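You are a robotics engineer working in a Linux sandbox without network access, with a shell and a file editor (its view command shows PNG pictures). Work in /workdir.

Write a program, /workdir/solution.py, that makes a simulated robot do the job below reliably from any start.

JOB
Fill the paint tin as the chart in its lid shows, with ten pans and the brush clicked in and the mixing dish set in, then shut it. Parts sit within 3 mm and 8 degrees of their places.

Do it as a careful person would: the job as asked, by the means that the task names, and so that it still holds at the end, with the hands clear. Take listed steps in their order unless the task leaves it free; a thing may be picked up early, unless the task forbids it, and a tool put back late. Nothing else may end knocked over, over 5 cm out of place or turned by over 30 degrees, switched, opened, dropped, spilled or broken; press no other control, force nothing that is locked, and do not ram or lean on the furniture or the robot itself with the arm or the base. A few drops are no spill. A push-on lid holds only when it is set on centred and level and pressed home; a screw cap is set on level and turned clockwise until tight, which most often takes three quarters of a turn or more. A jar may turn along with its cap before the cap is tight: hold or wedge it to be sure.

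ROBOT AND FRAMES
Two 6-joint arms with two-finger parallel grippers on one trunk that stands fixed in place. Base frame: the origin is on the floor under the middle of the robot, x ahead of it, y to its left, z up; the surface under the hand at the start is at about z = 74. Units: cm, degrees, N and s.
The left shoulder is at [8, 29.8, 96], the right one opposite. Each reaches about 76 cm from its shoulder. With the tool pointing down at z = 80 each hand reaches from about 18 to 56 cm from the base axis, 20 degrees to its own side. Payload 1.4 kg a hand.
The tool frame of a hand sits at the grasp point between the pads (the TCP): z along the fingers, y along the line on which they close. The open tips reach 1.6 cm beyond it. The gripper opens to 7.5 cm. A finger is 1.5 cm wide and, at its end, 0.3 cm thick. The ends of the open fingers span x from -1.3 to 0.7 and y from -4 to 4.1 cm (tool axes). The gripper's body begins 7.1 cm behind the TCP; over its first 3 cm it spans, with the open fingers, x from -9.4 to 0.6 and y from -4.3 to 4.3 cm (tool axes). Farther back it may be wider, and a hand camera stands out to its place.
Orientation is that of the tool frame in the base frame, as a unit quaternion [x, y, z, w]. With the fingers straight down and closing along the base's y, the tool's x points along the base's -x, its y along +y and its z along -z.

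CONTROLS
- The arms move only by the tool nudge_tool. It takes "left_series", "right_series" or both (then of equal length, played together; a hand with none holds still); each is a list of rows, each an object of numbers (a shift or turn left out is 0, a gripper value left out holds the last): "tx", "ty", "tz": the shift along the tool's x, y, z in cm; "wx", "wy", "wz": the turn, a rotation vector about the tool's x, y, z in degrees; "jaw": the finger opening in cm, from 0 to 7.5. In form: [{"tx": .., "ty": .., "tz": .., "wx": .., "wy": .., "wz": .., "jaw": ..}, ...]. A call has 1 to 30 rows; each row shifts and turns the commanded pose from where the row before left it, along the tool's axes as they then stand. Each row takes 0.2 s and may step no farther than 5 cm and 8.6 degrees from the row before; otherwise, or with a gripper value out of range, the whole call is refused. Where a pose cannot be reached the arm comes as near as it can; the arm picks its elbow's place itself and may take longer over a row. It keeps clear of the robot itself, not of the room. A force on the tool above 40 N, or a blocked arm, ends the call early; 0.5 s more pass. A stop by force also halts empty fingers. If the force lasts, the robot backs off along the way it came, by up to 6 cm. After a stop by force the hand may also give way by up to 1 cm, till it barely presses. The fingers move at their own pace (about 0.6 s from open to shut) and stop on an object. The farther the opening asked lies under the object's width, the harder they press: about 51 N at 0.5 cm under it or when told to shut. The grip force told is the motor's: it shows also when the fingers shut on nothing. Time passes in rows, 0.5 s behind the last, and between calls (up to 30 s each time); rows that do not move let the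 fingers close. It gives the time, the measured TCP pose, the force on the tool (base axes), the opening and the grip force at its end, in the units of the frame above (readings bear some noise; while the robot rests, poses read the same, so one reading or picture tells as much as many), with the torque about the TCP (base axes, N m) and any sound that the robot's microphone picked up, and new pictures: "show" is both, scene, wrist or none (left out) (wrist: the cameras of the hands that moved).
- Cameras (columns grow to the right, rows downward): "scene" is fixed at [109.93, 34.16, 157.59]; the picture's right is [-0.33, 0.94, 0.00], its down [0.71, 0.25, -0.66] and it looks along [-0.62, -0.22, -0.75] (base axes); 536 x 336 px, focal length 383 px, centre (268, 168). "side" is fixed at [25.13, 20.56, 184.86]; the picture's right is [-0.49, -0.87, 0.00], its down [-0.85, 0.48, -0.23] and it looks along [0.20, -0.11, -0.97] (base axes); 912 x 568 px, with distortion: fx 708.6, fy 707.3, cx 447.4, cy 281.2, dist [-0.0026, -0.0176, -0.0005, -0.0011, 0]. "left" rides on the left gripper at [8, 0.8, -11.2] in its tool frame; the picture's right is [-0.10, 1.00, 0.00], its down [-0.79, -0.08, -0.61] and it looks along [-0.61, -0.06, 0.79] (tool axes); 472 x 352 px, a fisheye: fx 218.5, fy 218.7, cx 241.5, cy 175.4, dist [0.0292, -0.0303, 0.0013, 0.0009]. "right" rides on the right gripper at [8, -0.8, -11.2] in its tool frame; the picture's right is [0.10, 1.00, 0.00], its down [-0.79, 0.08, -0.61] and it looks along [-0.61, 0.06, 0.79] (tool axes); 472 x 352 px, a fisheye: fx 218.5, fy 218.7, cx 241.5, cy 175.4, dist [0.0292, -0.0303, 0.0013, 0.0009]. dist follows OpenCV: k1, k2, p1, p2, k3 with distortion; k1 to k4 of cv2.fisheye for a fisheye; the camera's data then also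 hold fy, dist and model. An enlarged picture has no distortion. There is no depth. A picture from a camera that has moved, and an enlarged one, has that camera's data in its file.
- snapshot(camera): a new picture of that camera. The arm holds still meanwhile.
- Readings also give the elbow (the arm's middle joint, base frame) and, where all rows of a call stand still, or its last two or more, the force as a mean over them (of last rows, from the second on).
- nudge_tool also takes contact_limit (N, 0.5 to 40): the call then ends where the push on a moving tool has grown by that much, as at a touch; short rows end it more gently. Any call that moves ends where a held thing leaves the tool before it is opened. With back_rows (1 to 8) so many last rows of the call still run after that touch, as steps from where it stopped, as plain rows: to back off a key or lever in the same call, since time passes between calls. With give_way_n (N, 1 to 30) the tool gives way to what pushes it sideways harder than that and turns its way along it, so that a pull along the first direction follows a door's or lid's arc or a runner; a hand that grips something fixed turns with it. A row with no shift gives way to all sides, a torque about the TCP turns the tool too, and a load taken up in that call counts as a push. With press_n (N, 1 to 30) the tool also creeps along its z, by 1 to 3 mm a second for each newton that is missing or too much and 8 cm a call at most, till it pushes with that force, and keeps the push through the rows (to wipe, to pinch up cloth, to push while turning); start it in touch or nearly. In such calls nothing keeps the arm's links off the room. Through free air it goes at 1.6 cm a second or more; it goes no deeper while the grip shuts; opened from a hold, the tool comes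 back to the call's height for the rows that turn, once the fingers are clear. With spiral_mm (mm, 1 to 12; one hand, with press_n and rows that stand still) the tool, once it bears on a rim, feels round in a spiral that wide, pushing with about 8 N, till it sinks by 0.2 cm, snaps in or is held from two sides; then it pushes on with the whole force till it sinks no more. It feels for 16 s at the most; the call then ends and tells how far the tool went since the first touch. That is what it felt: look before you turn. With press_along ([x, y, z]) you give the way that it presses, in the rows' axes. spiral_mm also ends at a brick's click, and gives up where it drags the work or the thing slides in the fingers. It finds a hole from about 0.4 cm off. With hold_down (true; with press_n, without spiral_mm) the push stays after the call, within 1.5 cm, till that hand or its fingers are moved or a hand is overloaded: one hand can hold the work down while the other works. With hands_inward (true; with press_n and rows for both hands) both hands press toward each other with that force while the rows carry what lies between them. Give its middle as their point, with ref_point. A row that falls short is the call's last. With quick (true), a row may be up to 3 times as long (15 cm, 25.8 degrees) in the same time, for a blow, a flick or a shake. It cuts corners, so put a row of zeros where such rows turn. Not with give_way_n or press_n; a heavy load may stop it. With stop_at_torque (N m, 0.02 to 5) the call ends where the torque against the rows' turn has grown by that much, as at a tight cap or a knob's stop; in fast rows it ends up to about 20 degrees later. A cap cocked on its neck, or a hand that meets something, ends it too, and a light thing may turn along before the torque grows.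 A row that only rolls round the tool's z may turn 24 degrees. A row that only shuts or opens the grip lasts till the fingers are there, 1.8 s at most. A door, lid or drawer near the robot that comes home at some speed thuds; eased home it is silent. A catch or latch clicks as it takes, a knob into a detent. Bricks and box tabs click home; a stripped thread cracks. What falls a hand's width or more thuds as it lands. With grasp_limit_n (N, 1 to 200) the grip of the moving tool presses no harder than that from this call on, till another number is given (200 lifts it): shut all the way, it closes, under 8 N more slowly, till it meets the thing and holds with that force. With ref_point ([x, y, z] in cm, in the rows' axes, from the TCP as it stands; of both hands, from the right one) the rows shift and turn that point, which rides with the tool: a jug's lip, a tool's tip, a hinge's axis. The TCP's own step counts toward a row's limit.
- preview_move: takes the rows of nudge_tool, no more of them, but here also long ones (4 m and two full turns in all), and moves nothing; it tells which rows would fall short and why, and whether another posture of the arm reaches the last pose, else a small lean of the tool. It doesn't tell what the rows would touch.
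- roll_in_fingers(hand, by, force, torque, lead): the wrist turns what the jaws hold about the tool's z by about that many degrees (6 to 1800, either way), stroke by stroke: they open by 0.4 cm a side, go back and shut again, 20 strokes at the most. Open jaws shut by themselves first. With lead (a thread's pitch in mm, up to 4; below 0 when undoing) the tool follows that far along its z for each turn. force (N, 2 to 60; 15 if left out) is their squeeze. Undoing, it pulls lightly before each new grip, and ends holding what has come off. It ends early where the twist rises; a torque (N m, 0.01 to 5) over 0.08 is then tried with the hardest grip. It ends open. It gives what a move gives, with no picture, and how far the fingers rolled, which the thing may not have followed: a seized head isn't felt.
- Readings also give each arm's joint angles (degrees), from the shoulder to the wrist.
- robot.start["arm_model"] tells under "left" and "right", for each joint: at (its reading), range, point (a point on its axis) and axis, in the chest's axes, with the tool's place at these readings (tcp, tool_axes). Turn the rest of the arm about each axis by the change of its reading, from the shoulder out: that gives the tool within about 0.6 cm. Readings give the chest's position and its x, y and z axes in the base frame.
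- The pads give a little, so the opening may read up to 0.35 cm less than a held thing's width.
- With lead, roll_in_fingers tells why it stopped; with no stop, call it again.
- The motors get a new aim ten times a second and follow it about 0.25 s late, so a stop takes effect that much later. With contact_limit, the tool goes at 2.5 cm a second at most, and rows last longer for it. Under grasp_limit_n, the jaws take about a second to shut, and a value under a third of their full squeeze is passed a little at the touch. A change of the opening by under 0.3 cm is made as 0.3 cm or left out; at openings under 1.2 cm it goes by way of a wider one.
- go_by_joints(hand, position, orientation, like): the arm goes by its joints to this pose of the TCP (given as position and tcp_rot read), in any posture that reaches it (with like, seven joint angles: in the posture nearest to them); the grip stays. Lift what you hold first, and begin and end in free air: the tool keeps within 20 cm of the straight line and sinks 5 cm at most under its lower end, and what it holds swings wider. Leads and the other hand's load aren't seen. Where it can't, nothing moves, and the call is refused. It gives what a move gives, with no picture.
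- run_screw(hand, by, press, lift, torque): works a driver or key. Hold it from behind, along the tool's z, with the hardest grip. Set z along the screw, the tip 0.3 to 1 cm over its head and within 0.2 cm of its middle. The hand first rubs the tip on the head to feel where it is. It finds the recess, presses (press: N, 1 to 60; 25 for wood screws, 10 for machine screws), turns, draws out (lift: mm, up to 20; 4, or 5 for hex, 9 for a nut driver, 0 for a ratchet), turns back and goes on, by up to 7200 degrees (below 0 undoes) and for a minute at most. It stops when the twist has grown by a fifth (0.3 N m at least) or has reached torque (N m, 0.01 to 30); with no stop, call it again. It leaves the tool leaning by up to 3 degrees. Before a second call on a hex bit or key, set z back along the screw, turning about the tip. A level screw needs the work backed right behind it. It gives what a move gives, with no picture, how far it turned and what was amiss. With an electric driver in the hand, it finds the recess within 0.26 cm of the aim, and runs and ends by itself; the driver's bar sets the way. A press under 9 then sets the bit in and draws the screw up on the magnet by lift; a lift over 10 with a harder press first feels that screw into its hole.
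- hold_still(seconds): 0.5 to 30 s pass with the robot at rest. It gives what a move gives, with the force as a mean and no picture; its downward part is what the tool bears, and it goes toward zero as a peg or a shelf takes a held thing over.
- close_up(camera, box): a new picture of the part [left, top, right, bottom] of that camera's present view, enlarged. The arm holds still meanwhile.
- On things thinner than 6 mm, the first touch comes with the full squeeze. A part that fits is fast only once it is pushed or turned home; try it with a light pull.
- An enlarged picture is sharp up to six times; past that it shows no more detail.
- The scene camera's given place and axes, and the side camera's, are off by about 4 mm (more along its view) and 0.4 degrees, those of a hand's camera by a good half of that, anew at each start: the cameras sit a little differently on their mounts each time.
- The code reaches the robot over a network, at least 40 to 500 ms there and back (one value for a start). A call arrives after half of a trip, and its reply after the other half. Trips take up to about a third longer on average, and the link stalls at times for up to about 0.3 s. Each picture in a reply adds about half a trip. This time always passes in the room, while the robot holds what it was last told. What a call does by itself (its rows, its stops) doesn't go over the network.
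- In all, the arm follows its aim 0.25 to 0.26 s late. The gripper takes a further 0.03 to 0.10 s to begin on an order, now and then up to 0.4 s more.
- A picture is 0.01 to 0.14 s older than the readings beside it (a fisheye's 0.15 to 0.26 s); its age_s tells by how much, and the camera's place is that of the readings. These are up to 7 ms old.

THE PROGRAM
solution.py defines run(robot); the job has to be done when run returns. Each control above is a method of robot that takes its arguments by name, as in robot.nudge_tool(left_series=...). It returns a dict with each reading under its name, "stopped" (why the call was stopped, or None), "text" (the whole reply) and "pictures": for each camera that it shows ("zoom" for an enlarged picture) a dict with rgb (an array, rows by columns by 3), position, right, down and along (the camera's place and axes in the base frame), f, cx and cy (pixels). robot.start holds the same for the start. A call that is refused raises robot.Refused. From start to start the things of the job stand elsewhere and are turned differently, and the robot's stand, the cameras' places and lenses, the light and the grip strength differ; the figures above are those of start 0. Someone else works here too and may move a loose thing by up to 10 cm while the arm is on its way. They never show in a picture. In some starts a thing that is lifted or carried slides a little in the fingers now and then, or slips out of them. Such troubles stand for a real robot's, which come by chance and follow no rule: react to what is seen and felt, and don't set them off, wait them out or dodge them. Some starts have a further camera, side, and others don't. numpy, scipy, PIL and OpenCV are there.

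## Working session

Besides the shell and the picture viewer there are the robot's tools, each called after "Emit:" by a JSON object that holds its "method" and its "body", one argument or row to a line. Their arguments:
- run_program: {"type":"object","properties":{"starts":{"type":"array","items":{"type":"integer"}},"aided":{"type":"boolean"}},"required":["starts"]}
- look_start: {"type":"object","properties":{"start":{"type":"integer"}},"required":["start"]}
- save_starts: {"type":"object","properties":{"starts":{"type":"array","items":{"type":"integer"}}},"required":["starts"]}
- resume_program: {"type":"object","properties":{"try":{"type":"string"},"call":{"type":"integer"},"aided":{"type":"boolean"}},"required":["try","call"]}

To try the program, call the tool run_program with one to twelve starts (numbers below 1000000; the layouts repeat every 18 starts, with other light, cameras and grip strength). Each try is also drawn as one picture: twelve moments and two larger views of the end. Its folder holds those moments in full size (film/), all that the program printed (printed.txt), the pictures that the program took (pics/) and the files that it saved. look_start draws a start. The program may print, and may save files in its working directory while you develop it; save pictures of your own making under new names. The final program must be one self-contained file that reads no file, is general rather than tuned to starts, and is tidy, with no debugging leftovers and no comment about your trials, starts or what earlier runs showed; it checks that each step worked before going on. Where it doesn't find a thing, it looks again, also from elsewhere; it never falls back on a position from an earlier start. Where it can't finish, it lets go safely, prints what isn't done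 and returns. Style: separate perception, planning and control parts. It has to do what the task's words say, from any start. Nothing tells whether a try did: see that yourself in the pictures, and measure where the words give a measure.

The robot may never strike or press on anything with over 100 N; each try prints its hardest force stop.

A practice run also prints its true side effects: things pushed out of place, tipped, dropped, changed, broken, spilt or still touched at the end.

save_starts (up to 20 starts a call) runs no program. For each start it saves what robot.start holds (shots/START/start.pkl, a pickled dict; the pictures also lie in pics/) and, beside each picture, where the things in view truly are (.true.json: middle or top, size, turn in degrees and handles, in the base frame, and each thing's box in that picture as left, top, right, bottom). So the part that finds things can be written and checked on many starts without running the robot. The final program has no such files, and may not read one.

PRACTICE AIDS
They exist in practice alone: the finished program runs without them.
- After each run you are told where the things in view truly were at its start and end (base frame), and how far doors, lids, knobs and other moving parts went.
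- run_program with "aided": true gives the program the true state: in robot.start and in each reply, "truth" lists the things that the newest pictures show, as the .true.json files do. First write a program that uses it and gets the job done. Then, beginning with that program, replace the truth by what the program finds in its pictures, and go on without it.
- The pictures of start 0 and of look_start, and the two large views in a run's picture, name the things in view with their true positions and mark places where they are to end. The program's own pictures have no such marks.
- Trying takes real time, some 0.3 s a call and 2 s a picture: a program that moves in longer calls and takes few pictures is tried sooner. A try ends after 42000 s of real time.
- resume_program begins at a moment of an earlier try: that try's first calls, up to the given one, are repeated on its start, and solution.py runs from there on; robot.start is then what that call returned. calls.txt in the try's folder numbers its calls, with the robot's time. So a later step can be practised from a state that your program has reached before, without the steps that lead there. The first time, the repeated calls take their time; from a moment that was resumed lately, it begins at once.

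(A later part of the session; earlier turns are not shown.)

```bash
cd /workdir && ls && wc -l src/*.py && cat src/j_lid.py
```

```text
build.py
calib.py
col.pkl
crop.py
dev.py
e.py
e1.py
e_lid.py
ed.py
expo.pkl
lg.py
mont.py
p1.py
p2.py
p3.py
p4.py
p5.py
pics
runs
shots
sm.py
solution.py
src
src_ctx9
start0
sv.py
t1.py
t10.py
t11.py
t12.py
t13.py
t14.py
t15.py
t16.py
t17.py
t18.py
t19.py
t2.py
t20.py
t21.py
t22.py
t23.py
t24.py
t25.py
t26.py
t27.py
t28.py
t29.py
t3.py
t30.py
t31.py
t32.py
t33.py
t34.py
t35.py
t36.py
t37.py
t38.py
t39.py
t4.py
t40.py
t41.py
t42.py
t43.py
t44.py
t45.py
t46.py
t47.py
t48.py
t49.py
t5.py
t50.py
t51.py
t52.py
t53.py
t54.py
t55.py
t56.py
t57.py
t58.py
t59.py
t6.py
t60.py
t61.py
t62.py
t63.py
t64.py
t65.py
t66.py
t7.py
t8.py
t9.py
truth.py
v
   215 src/a_geom.py
   149 src/b_edges.py
   252 src/c_shapes.py
   104 src/d_find.py
   324 src/e_parts.py
    94 src/f_refit.py
   101 src/g_scene.py
   114 src/h_kin.py
   217 src/i_grasp.py
   109 src/j_lid.py
   194 src/m_arm.py
    96 src/n_hand.py
   133 src/p_survey.py
   369 src/q_parts.py
   135 src/r_lid.py
   125 src/w_run.py
    41 src/x0.py
     8 src/x1.py
    43 src/x2.py
  2823 total
# =============================================================================
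# Planning: how to swing the lid over, and how to press with the fingertips
# =============================================================================

SIDE_WALL, FAR_WALL = 8.75, 17.55
SWING_COST = 9.0


class Swing:
    """A way to stand the lid up by a wall. Over the last degrees the wall may pivot in the fingers."""

    def __init__(self, hold, tilt, pivot, end):
        self.pivot = pivot
        self.angles = np.linspace(0, end, 21)
        tilts = tilt + np.maximum(self.angles - (end - pivot), 0.0)
        self.firm = int(np.sum(tilts == tilt))
        self.pinches = hold @ np.array([grasp_tool(t, 0, 0.3, 0.0) for t in tilts])
        self.poses = np.array([lid_frame(angle) for angle in self.angles]) @ self.pinches
        self.cost = (tilt / 35) ** 2 + (pivot / 22) ** 2 + ((100 - end) / 6) ** 2


@functools.cache
def all_swings():
    swings = []
    for end in (90, 100):
        for x, y in itertools.product((-SIDE_WALL, SIDE_WALL), (11.0, 13.5)):
            swings += [Swing(shift(x, y, LID_FLOOR) @ spin(z=-90), tilt, pivot, end)
                       for tilt in (5, 15, 25, 35, 45) for pivot in range(0, 81 - tilt, 10)]
            swings += [Swing(shift(x, y, LID_FLOOR) @ spin(z=90), tilt, 0, end) for tilt in range(-35, 6, 10)]
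        swings += [Swing(shift(x, FAR_WALL, LID_FLOOR) @ spin(z=yaw), tilt, 0, end)
                   for x in (-4.5, 0.0, 4.5) for yaw in (0, 180) for tilt in range(-25, 46, 10)]
    return [swing for swing in swings if carried(swing.poses, HAND_POINTS)[..., 2].min() > 2.0]


def plan_swing(kins, scene):
    """The cost of the best way to stand the lid up, the arm's index and the swing."""
    swings = all_swings()
    tools = scene.tin @ np.array([swing.poses for swing in swings])
    costs = np.array([kin.strain(tools).max(-1) + pose_cost(kin, tools[:, 0])
                      + (np.abs(np.diff(kin.solve(tools), axis=1)).max((1, 2)) / 12) ** 4 for kin in kins])
    costs += (beyond_fence(scene.fence, tools).max(-1) / 2.0) ** 2 + [swing.cost for swing in swings]
    corners = carried(scene.tin @ lid_frame(15.0), np.array([[x, FAR_WALL, 0.0] for x in (-SIDE_WALL, 0.0, SIDE_WALL)]))
    costs += 3.0 * max(2.5 - kins[0].off_plate(corners).min(), 0.0) ** 2
    for failed in scene.failures:
        near = np.linalg.norm(tools[:, 0, :3, 3] - failed[:3, 3], axis=1) < 2.0
        costs += near * np.maximum(4.0 - 6.0 * unlikeness(failed, tools[:, 0]), 0.0)
    index, best = np.unravel_index(np.argmin(costs), costs.shape)
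    return costs[index, best], index, swings[best]


def push_path(x):
    """Where the fingertips go, in the tin's frame, to push the standing lid over from behind."""
    arc = [apply(lid_frame(angle), [x, 15.0, -0.35]) for angle in range(90, 173, 9)]
    return np.array([[x, y, z] for y, z in ((10.0, 16.5), (14.0, 15.0), (14.0, 10.4), (11.0, 10.4))] + arc)


def plan_poke(kins, scene, paths):
    """The arm's index and the tool's poses that best lead the shut fingertips along one of the paths.

    A path lists points in the tin's frame; so are the poses given.
    """
    yaws, tilts = np.array(list(itertools.product(range(0, 360, 15), range(-24, 43, 6)))).T
    holds = np.array([spin(z=yaw) @ grasp_tool(tilt, 0, 0.0, 0.0) for yaw, tilt in zip(yaws, tilts)])
    poses = np.array([[shift(*point) for point in path] for path in paths])[:, None] @ holds[:, None]
    tools = scene.tin @ poses
    costs = np.array([(kin.strain(tools) + (kin.solve(tools)[..., 5] / 70) ** 2).mean(-1) for kin in kins])
    costs += (beyond_fence(scene.fence, tools).max(-1) / 2.0) ** 2 + (tilts / 14) ** 2
    index, path, hold = np.unravel_index(np.argmin(costs), costs.shape)
    return index, poses[path, hold]


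def footprint(tin):
    """Points all over the open tin."""
    return apply(tin @ shift(y=TIN_HALF[1]), face_points(TIN_HALF[0], 2 * TIN_HALF[1], 0.0))


def crowding(scene, tin):
    """A cost for what lies in the way of the tin, if it is drawn to this pose."""
    points = np.concatenate([footprint(m) for m in line_between(scene.tin, tin, 1.5)])
    things = [(part.position, 2.2 + part.half[1]) for part in scene.loose if part.name != "blank"]
    things += [] if scene.rest is None else [(scene.rest, 6.5)]
    cost = sum(max(room - np.linalg.norm((points - place)[:, :2], axis=1).min(), 0.0) for place, room in things)
    before, after = (scene.fence[1] - footprint(m) @ scene.fence[0] for m in (scene.tin, tin))
    return 12.0 * (cost + max(after.max() - max(before.max(), 42.0), 0.0) + max(min(before.min(), 2.0) - after.min(), 0.0))


def plan_drag(kins, scene, judge):
    """How to draw the tin to where judge(scene) gives a lower cost; None if there is no such way.

    Gives the arm's index, the tool's pose on a wall in the tin's frame, and the tin's new pose.
    """
    holds = [shift(x, y, z) @ spin(z=yaw) for x in (-4.5, 4.5) for yaw in (0, 180)
             for y, z in ((-5.75, 0.55), (FAR_WALL, LID_FLOOR))]
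    holds += [shift(x, 12.0, LID_FLOOR) @ spin(z=yaw) for x in (-SIDE_WALL, SIDE_WALL) for yaw in (-90, 90)]
    pinches = np.array([hold @ grasp_tool(tilt, 0, 0.3, 0.0) for hold in holds for tilt in TILTS])
    effort = np.tile(np.square(TILTS) / 600.0, len(holds)) + 2.0 * (pinches[:, 1, 3] > 5.9)
    middle = pose(position=apply(scene.tin, [0, 5.9, 0]))
    best, plan = judge(scene), None
    for x, y, yaw in itertools.product((0, -4.5, 4.5, -9, 9), (0, -4.5, 4.5, -9, 9), (0, -28, 28, -56, 56)):
        goal = shift(x, y) @ middle @ spin(z=yaw) @ inverse(middle) @ scene.tin
        tools = np.array([scene.tin] + line_between(scene.tin, goal, 5.0, 20.0))[:, None] @ pinches
        costs = np.array([pose_cost(kin, tools, scene.fence).max(0) for kin in kins]) + effort
        cost = costs.min() + crowding(scene, goal) + (x * x + y * y) / 10.0 + yaw * yaw / 300.0
        if cost < best:
            cost += judge(scene.with_tin(goal))
            index, pinch = np.unravel_index(np.argmin(costs), costs.shape)
            if cost < best and (x or y or yaw):
                best, plan = cost, (index, pinches[pinch], goal)
    return plan
```

```bash
cd /workdir && cat src/r_lid.py src/w_run.py && cat build.py src/x2.py
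```

```text
# =============================================================================
# Control: shutting the lid
# =============================================================================

PINCH_OPENING, PIVOT_FORCE = 1.8, 6
CATCH = np.array([0.0, -4.8, LID_TOP])


def open_lid(scene):
    return scene.tin @ lid_frame(scene.raised)


def pinch_wall(hand, scene, pinch):
    """Take the lid or the base by its wall. False if that fails, or if the tin has moved meanwhile."""
    def tray():
        return open_lid(scene) if pinch[1, 3] > TIN_HALF[1] else scene.tin

    planned = tray() @ pinch
    hand.go(shift(z=HOVER) @ planned, scene.fence, jaw=PINCH_OPENING)
    if not see_tin(hand, scene) or length((tray() @ pinch - planned)[:2, 3]) > 4.5:
        return False
    for height in (1.3,) + (0.03,) * 9:
        if not hand.land(shift(z=height) @ tray() @ pinch, 1.8) or not see_tin(hand, scene):
            break
        error = (inverse(tray()) @ hand.tool - pinch)[:3, 3]
        dbg('pinch', error)
        if error[2] < 0.1 and length(error[:2]) < 0.45:
            hand.grip(0.0)
            dbg('pinched', hand.jaw)
            if hand.jaw < 0.6:
                return True
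            hand.grip(PINCH_OPENING)
    hand.rise(HOVER)
    return False


def move_tin(hands, scene, judge):
    """Draw the tin by its wall to where judge(scene) gives a lower cost."""
    if not look_round_tin(hands, scene):
        return
    plan = plan_drag([hand.kin for hand in hands], scene, judge)
    dbg('drag', plan and (plan[0], plan[1][:3, 3], step_between(scene.tin, plan[2])))
    if plan is None:
        return
    hand, pinch, goal = hands[plan[0]], plan[1], plan[2]
    if pinch_wall(hand, scene, pinch):
        grip = inverse(scene.tin) @ hand.tool
        start = shift(z=0.4) @ scene.tin
        swing = turn([0, 0, wrap(heading(goal[:3, 0]) - heading(start[:3, 0]))])
        end = pose(swing @ start[:3, :3], [*goal[:2, 3], start[2, 3]])
        hand.follow([m @ grip for m in [start] + line_between(start, end, 0.6, 3.0)])
        hand.sink(0.6)
        scene.tin = hand.tool @ inverse(grip)
        hand.let_go(1.4)
        see_tin(hand, scene)


def stand_lid_up(hand, scene, swing):
    """Swing the lid up by its wall and let go of it."""
    if not pinch_wall(hand, scene, swing.pinches[0]):
        return
    see_tin(hand, scene)
    offset = pose(position=(inverse(open_lid(scene)) @ hand.tool - swing.pinches[0])[:3, 3])
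    path = [scene.tin @ lid_frame(max(angle, scene.raised)) @ offset @ pinch
            for angle, pinch in zip(swing.angles, swing.pinches)]
    held = hand.follow(path[1:swing.firm])
    dbg('firm', step_between(path[swing.firm - 1], hand.tool), hand.jaw, hand.force, LIDNOW(hand))
    if held and swing.pivot:
        hand.grip(0.0, grasp_limit_n=PIVOT_FORCE)
        hand.follow(path[swing.firm:])
        dbg('swung', step_between(path[-1], hand.tool), hand.jaw, hand.force, LIDNOW(hand))
    hand.grip(PINCH_OPENING, grasp_limit_n=FULL_GRIP)
    away = 2.2 * (scene.tin @ lid_frame(swing.angles[-1] - 15))[:3, 2]
    hand.follow(line_between(hand.tool, pose(position=away) @ hand.tool, 0.7))
    hand.rise(scene.tin[2, 3] + 19.0 - hand.tool[2, 3])
    dbg('left lid', LIDNOW(hand))


def push_lid_over(hands, scene):
    """Tip the standing lid onto the base with the shut fingers. Gives whether its catch clicked."""
    index, poses = plan_poke([hand.kin for hand in hands], scene, [push_path(x) for x in (0.0, -3.0, 3.0)])
    hand, path = hands[index], scene.tin @ poses
    hand.go(path[0], scene.fence, jaw=0.0)
    hand.clicked = False
    hand.follow([m for a, b in zip(path, path[1:]) for m in line_between(a, b, 1.0)])
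    dbg('pushed', hand.force, LIDNOW(hand))
    hand.rise(HOVER + 5.0)
    return hand.clicked


def see_shut_tin(hand, scene, enlarged=False):
    """Measure the shut tin from where the hand is. False if it is not in sight."""
    view = hand.zoom(apply(scene.tin, [0, 0, LID_TOP]), 17.0) if enlarged else hand.look()
    fit = find_shut_tin(view, scene.tin)
    dbg('see shut', fit and (fit.share, fit.count, step_between(scene.tin, fit.pose)))
    if fit is not None:
        scene.tin = fit.pose
    return fit is not None


def lid_state(hands, scene, looks):
    """Look whether the lid lies "open" or "down" on the base; if neither is seen, it is "standing"."""
    for hand in itertools.islice(glances(hands, scene), looks):
        if see_shut_tin(hand, scene, True):
            return "down"
        if see_tin(hand, scene):
            return "open"
    return "standing"


def shut_lid(hands, scene):
    """Stand the lid up, tip it over and press it home. Gives whether it was heard and seen to shut."""
    kins = [hand.kin for hand in hands]
    swings, pushes, presses, latched = 0, 0, 0, False
    while swings < 10 and pushes < 5 and presses < 4:
        state = lid_state(hands, scene, 3 if pushes else 1)
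        dbg('LID', state, latched)
        if state == "down" and latched:
            return True
        if state == "down":
            presses += 1
            latched = poke(hands, scene, CATCH, lambda hand: see_shut_tin(hand, scene), 0.5)
        elif state == "standing":
            pushes += 1
            latched = push_lid_over(hands, scene)
        else:
            swings += 1
            if plan_swing(kins, scene)[0] > SWING_COST or swings % 3 == 0:
                move_tin(hands, scene, lambda scene: plan_swing(kins, scene)[0])
            cost, index, swing = plan_swing(kins, scene)
            dbg('swing', cost, index, swing.pinches[0][:3, 3], swing.pivot, swing.angles[-1])
            if np.isfinite(cost):
                stand_lid_up(hands[index], scene, swing)
                scene.failures.append(scene.tin @ swing.poses[0])
    return False
# =============================================================================
# The job
# =============================================================================


def search_round_tin(hands, scene, name):
    look_round_tin(hands, scene)
    if scene.get(name) is None:
        search_near(nearest_hand(hands, scene.tin[:3, 3]), scene, name, scene.tin[:3, 3])


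def look_closer(hands, scene, name):
    """Read the paint of the loose pans from close by, the spare ones first, until one has this name."""
    pans = [part for part in scene.loose if part.name in PAINTS and name in scene.chart]
    names = [part.name for part in pans] + list(scene.seated)
    for part in sorted(pans, key=lambda part: part.name in scene.chart and names.count(part.name) == 1):
        hand = best_hand(hands, scene, part)
        if hover_over(hand, scene, part) is None and scene.get(name) is None:
            search_near(hand, scene, part.name, part.position)
        if scene.get(name) is not None:
            break


def find_part(hands, scene, name, or_stand_in=False):
    """The part of this name, sought ever more widely if it is not known; or None."""
    while scene.get(name) is None:
        made = scene.searches[name]
        stand_in = scene.stand_in(name, 12.0 if made < 3 else np.inf) if or_stand_in else None
        if stand_in is not None or made == 2 + len(SURVEYS):
            return stand_in
        scene.searches[name] += 1
        dbg('SEARCH', name, made)
        if made < 2:
            (search_round_tin, look_closer)[made](hands, scene, name)
        else:
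            survey_parts(hands, scene, SURVEYS[made - 2], lambda: scene.get(name) is not None)
    return scene.get(name)


def fill_seat(hands, scene, name):
    """Keep at one part until it is in its seat, or is nowhere to be found."""
    kins = [hand.kin for hand in hands]
    for attempt in range(10):
        part = None if name in scene.seated else find_part(hands, scene, name, True)
        if part is None:
            return
        dbg('PART', name, attempt, part.name, part.position)
        if seating_cost(kins, scene, name) > DETOUR_COST - 1.0:
            move_tin(hands, scene, lambda scene: filling_cost(kins, scene))
        place_part(hands, scene, part, name)


def check_seats(hands, scene):
    """Look over the filled tin. Parts that turn up elsewhere lose their seats; gives those seen nowhere."""
    doubtful = sorted(scene.seated)
    for hand in glances(hands, scene):
        if see_tin(hand, scene):
            doubtful = [name for name in doubtful if not is_seated(hand, scene, name)]
        dbg('CHECK', doubtful)
        if not doubtful:
            break
    unseen = []
    for name in doubtful:
        scene.seated.remove(name)
        part = find_part(hands, scene, name)
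        if part is None or scene.in_seat(part):
            scene.seat(name)
            unseen += [name] * (part is None)
    return unseen


def guarded(step, hands, *arguments):
    """Run a step. If a move is refused or a measurement breaks down, let go and give None."""
    try:
        return step(hands, *arguments)
    except (hands[0].robot.Refused, ValueError, ArithmeticError, IndexError, cv2.error) as trouble:
        dbg('TROUBLE', traceback.format_exc())
        print(f"The step {step.__name__} was broken off: {trouble}")
        for hand in hands:
            hand.free()
        return None


def take_stock(hands, scene):
    """Find the tin, its chart and the parts. False if there is nothing to work on."""
    for hand in reversed(hands):
        hand.calibrate()
    if not survey_tin(hands, scene):
        return False
    for survey in SURVEYS:
        survey_parts(hands, scene, survey, lambda: not scene.missing())
        if len(scene.missing()) <= 2:
            break
    if len(scene.missing()) == len(scene.seats):
        return False
    scene.set_fence()
    dbg('MISSING', scene.missing(), scene.fence)
    return True


def do_job(hands, scene):
    """Gives a list of what is not done."""
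    if not any(guarded(take_stock, hands, scene) for _ in range(2)):
        return ["the open tin and its parts were not found"]
    for _ in range(3):
        for name in scene.seats:
            guarded(fill_seat, hands, scene, name)
        unseen = guarded(check_seats, hands, scene) or []
        undone = [f"{name} is not in its place" for name in scene.seats if name not in scene.seated]
        dbg('FILLED', undone, unseen)
        if not undone:
            break
    else:
        return undone + ["the lid is left open"]
    if not any(guarded(shut_lid, hands, scene) for _ in range(2)):
        undone.append("the lid was not heard and seen to shut")
    return undone + [f"{name} was put in, but was not seen there in the end" for name in unseen]


def run(robot):
    hands, scene = make_hands(robot), Scene()
    undone = do_job(hands, scene)
    for hand in hands:
        hand.park(scene.fence)
    print("Not done: " + "; ".join(undone) + "." if undone else "The tin is filled and shut.")
import glob,sys,re
s=''.join(open(f).read().rstrip('\n')+'\n\n\n' for f in sorted(glob.glob('/workdir/src/[a-w]_*.py')))
if len(sys.argv)==1: s=''.join(l for l in s.splitlines(True) if not l.lstrip().startswith('dbg('))
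for f in sys.argv[1:]: s+=open(f).read()+'\n'
compile(s,'solution.py','exec')
open('/workdir/solution.py','w').write(s.rstrip('\n')+'\n')
import pickle,sys,traceback
np.set_printoptions(precision=2, suppress=True, linewidth=250, legacy='1.25')
LOG=[]; CLOCK=[0]; OUT=open('dbg.txt','w')
def _f(a):
    if isinstance(a,(float,np.floating)): return '%.2f'%a
    if isinstance(a,(list,tuple)): return '('+' '.join(_f(x) for x in a)+')'
    return str(a)
def dbg(tag,*a):
    if tag=='view':
        v=a[0]; LOG.append(dict(view={k:b for k,b in v.__dict__.items() if k not in('rgb','whiteness','cover')},png=cv2.imencode('.jpg',v.rgb,[1,97,cv2.IMWRITE_JPEG_SAMPLING_FACTOR,cv2.IMWRITE_JPEG_SAMPLING_FACTOR_444])[1],cover=cv2.imencode('.png',v.cover)[1],notes=[])); return
    if tag=='data':
        LOG[-1].update(a[0]); return
    line=tag+' '+' '.join(_f(x) for x in a); print('%d|%d|%d'%(CLOCK[0],CALLS[0],len(LOG)-1),line,file=OUT,flush=True)
    if LOG: LOG[-1]['notes'].append(line)
CALLS=[0]; LAST=[None]
class _Spy:
    def __init__(s,r): s.r=r; s.start=r.start; s.Refused=r.Refused; s.truth={t['name']:t for t in r.start.get('truth',[])}
    def __getattr__(s,n):
        def f(**k):
            r=LAST[0]=getattr(s.r,n)(**k); CALLS[0]+=1; CLOCK[0]=r.get('clock',CLOCK[0])
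            for t in r.get('truth',[]): s.truth[t['name']]=t
            if r.get('stopped') or 'out of reach' in r.get('text',''): h='left' if 'left' in str(r.get('stopped') or k) else 'right'; dbg('STOP',n,str(r.get('stopped'))[:70],[l[:110] for l in r['text'].splitlines() if 'reach' in l],np.round(r[h+'_joint angles']),r[h+'_contact_force'])
            for l in r.get('text','').splitlines():
                if l.startswith('heard'): dbg(l)
            return r
        return f
_run=run
def run(robot):
    global SPY
    SPY=_Spy(robot)
    try: _run(SPY)
    finally: pickle.dump(LOG,open('log.pkl','wb'))

def LIDNOW(hand):
    r=SPY.r.nudge_tool(**{hand.side+'_series':[{}]},show='scene'); T={t['name']:t for t in r.get('truth',[])}
    return round(180-T.get('paint tin lid',{}).get('now',999),1),[T.get('paint tin',{}).get(k) for k in('centre','yaw','tilt')]

def TRUE(hand,scene,held):
    r=SPY.r.nudge_tool(**{hand.side+'_series':[{}]},show='both'); T={**SPY.truth,**{t['name']:t for t in r.get('truth',[])}}
    t=T['paint tin']; m=pose(turn([0,0,t['yaw']]),np.array(t['centre'])-[0,0,.6])
    b=[v for k,v in T.items() if held.name in k.split()[:1]+[{'pocket':'brush','mixing':'dish'}.get(k.split()[0])] and 'rest' not in k][0]
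    e=inverse(scene.tin)@hand.tool@held.pose
    return 'true',apply(inverse(m),b['centre']),wrap(b['yaw']-t['yaw'],180),b['tilt'],t['tilt'],'est',e[:3,3],round(wrap(heading(e[:3,1 if held.name=='brush' else 0]),180),1),round(np.degrees(e[2,1]),1),'held',held.position
```

```bash
cd /workdir && cat t66.py && python3 t66.py 2>&1 | tail -50 && cat t21.py && cat ed.py sm.py
```

```text
import glob,re
for d in sorted(glob.glob('runs/03[129]_*')+glob.glob('runs/04*')):
    try: L=[re.sub(r'^\S+ ','',l).strip() for l in open(d+'/dbg.txt') if l.strip()]
    except: continue
    s=''
    for l in L:
        if l.startswith('swing'): s=l
        elif l.startswith(('firm','swung')): s+=' | %s %s'%(l.split()[0],re.search(r'\(([-\d.]+) \(',l)[1])
        elif l.startswith('STOP') and s: s+=' STOP:'+('F' if 'force' in l else 'B' if 'blocked' in l else 'R')
        elif l.startswith('left lid'): print(d[5:],s,'->',re.search(r'\(([-\d.]+) \(',l)[1]); s=''
032_start3 swing 3.85 1 [-3.69 17.55  2.29] 0 100.00 | firm 100.70 STOP:R -> 100.50
032_start4 swing 8.34 0 [-3.69 17.55  2.29] 0 90.00 | firm 80.60 -> 79.70
032_start5 swing 6.57 1 [ 8.75 11.81  2.29] 30 90.00 | firm 52.50 STOP:R | swung 0.00 -> 0.00
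032_start5 swing 6.42 1 [ 8.75 11.81  2.29] 30 90.00 | firm 54.10 STOP:R | swung 0.00 -> 0.00
032_start5 swing 2.11 0 [ 8.75 11.43  2.38] 0 100.00 | firm 98.10 -> 94.60
039_start1 swing 2.78 0 [ 8.75 11.59  2.38] 10 100.00 | firm 84.10 | swung 89.40 -> 89.40
039_start8 swing 6.56 0 [ 8.75 11.44  2.43] 50 100.00 | firm 41.70 STOP:R | swung 0.00 -> 0.00
039_start8 swing 12.01 0 [ 8.75 11.44  2.43] 50 90.00 | firm 35.90 STOP:R | swung 85.80 -> 85.80
040_start10 swing 6.69 1 [ 3.69 17.55  2.29] 0 100.00 | firm 97.60 -> 97.70
040_start11 swing 6.40 0 [-8.75 11.81  2.29] 30 90.00 | firm 51.90 | swung 74.10 -> 0.00
040_start11 swing 6.42 0 [-8.75 14.31  2.29] 30 90.00 | firm 50.70 | swung 76.70 -> 0.00
040_start11 swing 3.84 1 [-8.75 11.26  2.43] 0 90.00 | firm 91.50 STOP:R -> 92.10
040_start6 swing 2.56 0 [-8.75 11.81  2.29] 20 100.00 | firm 77.00 | swung 98.00 -> 98.10
040_start9 swing 6.41 0 [ 8.75 11.81  2.29] 30 90.00 | firm 55.10 | swung 74.10 -> 0.00
040_start9 swing 7.29 0 [ 8.75 11.59  2.38] 40 90.00 | firm 43.40 | swung 74.20 -> 0.00
040_start9 swing 2.51 0 [ 8.75 11.81  2.29] 20 100.00 | firm 85.70 | swung 116.90 -> 177.50
from dev import *
import time
st=pickle.load(open('shots/3/start.pkl','rb'))
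K={h:Kinematics(st,h) for h in('left','right')}
for s in range(18):
    sc=true_scene(truth(s)); out=f'{s:2d} fence {heading(sc.fence[0]):.0f} {sc.fence[1]:.1f} |'; t0=time.time(); nd=0
    for n in sc.seats:
        p=sc.get(n); (c,g,d),h=min(((plan_grasp(k,sc,p),h) for h,k in K.items()),key=lambda r:r[0][0])
        if d and c<4: nd+=1; continue
        out+=f' {n}:{h[0]}{"D" if d else "S"}{c:.0f}/t{g.tilt}l{g.lean:.0f}'
        if not d and np.isfinite(c):
            P=plan_set_downs(K[h],K.values(),sc,n,[g.tool])
            if P: q=p.at(P[0][0]); r=min((plan_grasp(k,sc,q) for k in K.values()),key=lambda r:r[0]); out+=f'>{r[0]:.0f}{"" if r[2] else "!!"}'
            else: out+='>none'
    print(out,nd,round(time.time()-t0))
def sub(f,a,b,n=1):
    p='/workdir/src/'+f.removesuffix('.py')+'.py'; s=open(p).read(); assert s.count(a)>=1,(f,a); open(p,'w').write(s.replace(a,b) if n==0 else s.replace(a,b,n))
def cut(f,a,b,new):
    p='/workdir/src/'+f.removesuffix('.py')+'.py'; s=open(p).read(); i=s.index(a); j=s.index(b,i) if b else len(s); open(p,'w').write(s[:i]+new+s[j:])
# summary of a run: per part time/attempts, stops, lid steps
import sys,re,glob
r=sys.argv[1].split('_')
for d in sorted(glob.glob('/workdir/runs/%03d_start%s'%(int(r[0]),r[1] if len(r)>1 else '*'))):
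    out=[]; cur=None; t0=0; ev=''
    for l in open(d+'/dbg.txt'):
        m=re.match(r'(\d+)\|\d+\|-?\d+ (.*)',l)
        if not m: continue
        t,w=int(m[1]),m[2].split()
        if w[0]=='PART':
            if w[1]!=cur: cur,t0,ev=w[1],t,''
            ev+='b' if w[3]=='blank' else '.'
        elif w[0]=='sunk': ev+='s'
        elif w[:2]==['set','down']: ev+='D'
        elif w[0]=='pull': ev+='U'*(float(w[1])>=.7 and float(w[2])<=.25*float(w[1]))
        elif w[:2]==['held','None']: ev+='N'
        elif w[0]=='STOP': ev+='B' if 'blocked' in l else 'R' if 'None' in w[2] else 'F'; out+=['[%d FORCE]'%t]*(ev[-1]=='F')
        elif w[0]=='poke': ev+='p'*(not ev.endswith('p'))
        elif w[0]=='drag': out.append('[drag@%d%s]'%(t,' None'*(w[1]=='None')))
        elif w[0]=='DONE': out.append('%s@%d %s%s%s'%(cur[:3],t,ev,'' if w[2]=='True' else '?','' if w[3]=='True' or cur=='dish' else '!')); ev=''
        elif w[0] in('CHECK','FILLED','MISSING') and '()' not in w[1]: out.append('[%d %s]'%(t,m[2][:60]))
        elif w[0]=='LID': out.append('%s@%d%s'%(w[1],t,ev)); ev=''
        elif w[:2]==['left','lid']: out.append('lid='+w[2][1:])
        elif w[0]=='TROUBLE': out.append('[TROUBLE %d]'%t)
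    print(d[14:],'|',' '.join(out),'|',open(d+'/printed.txt').read().strip()[-100:])
```

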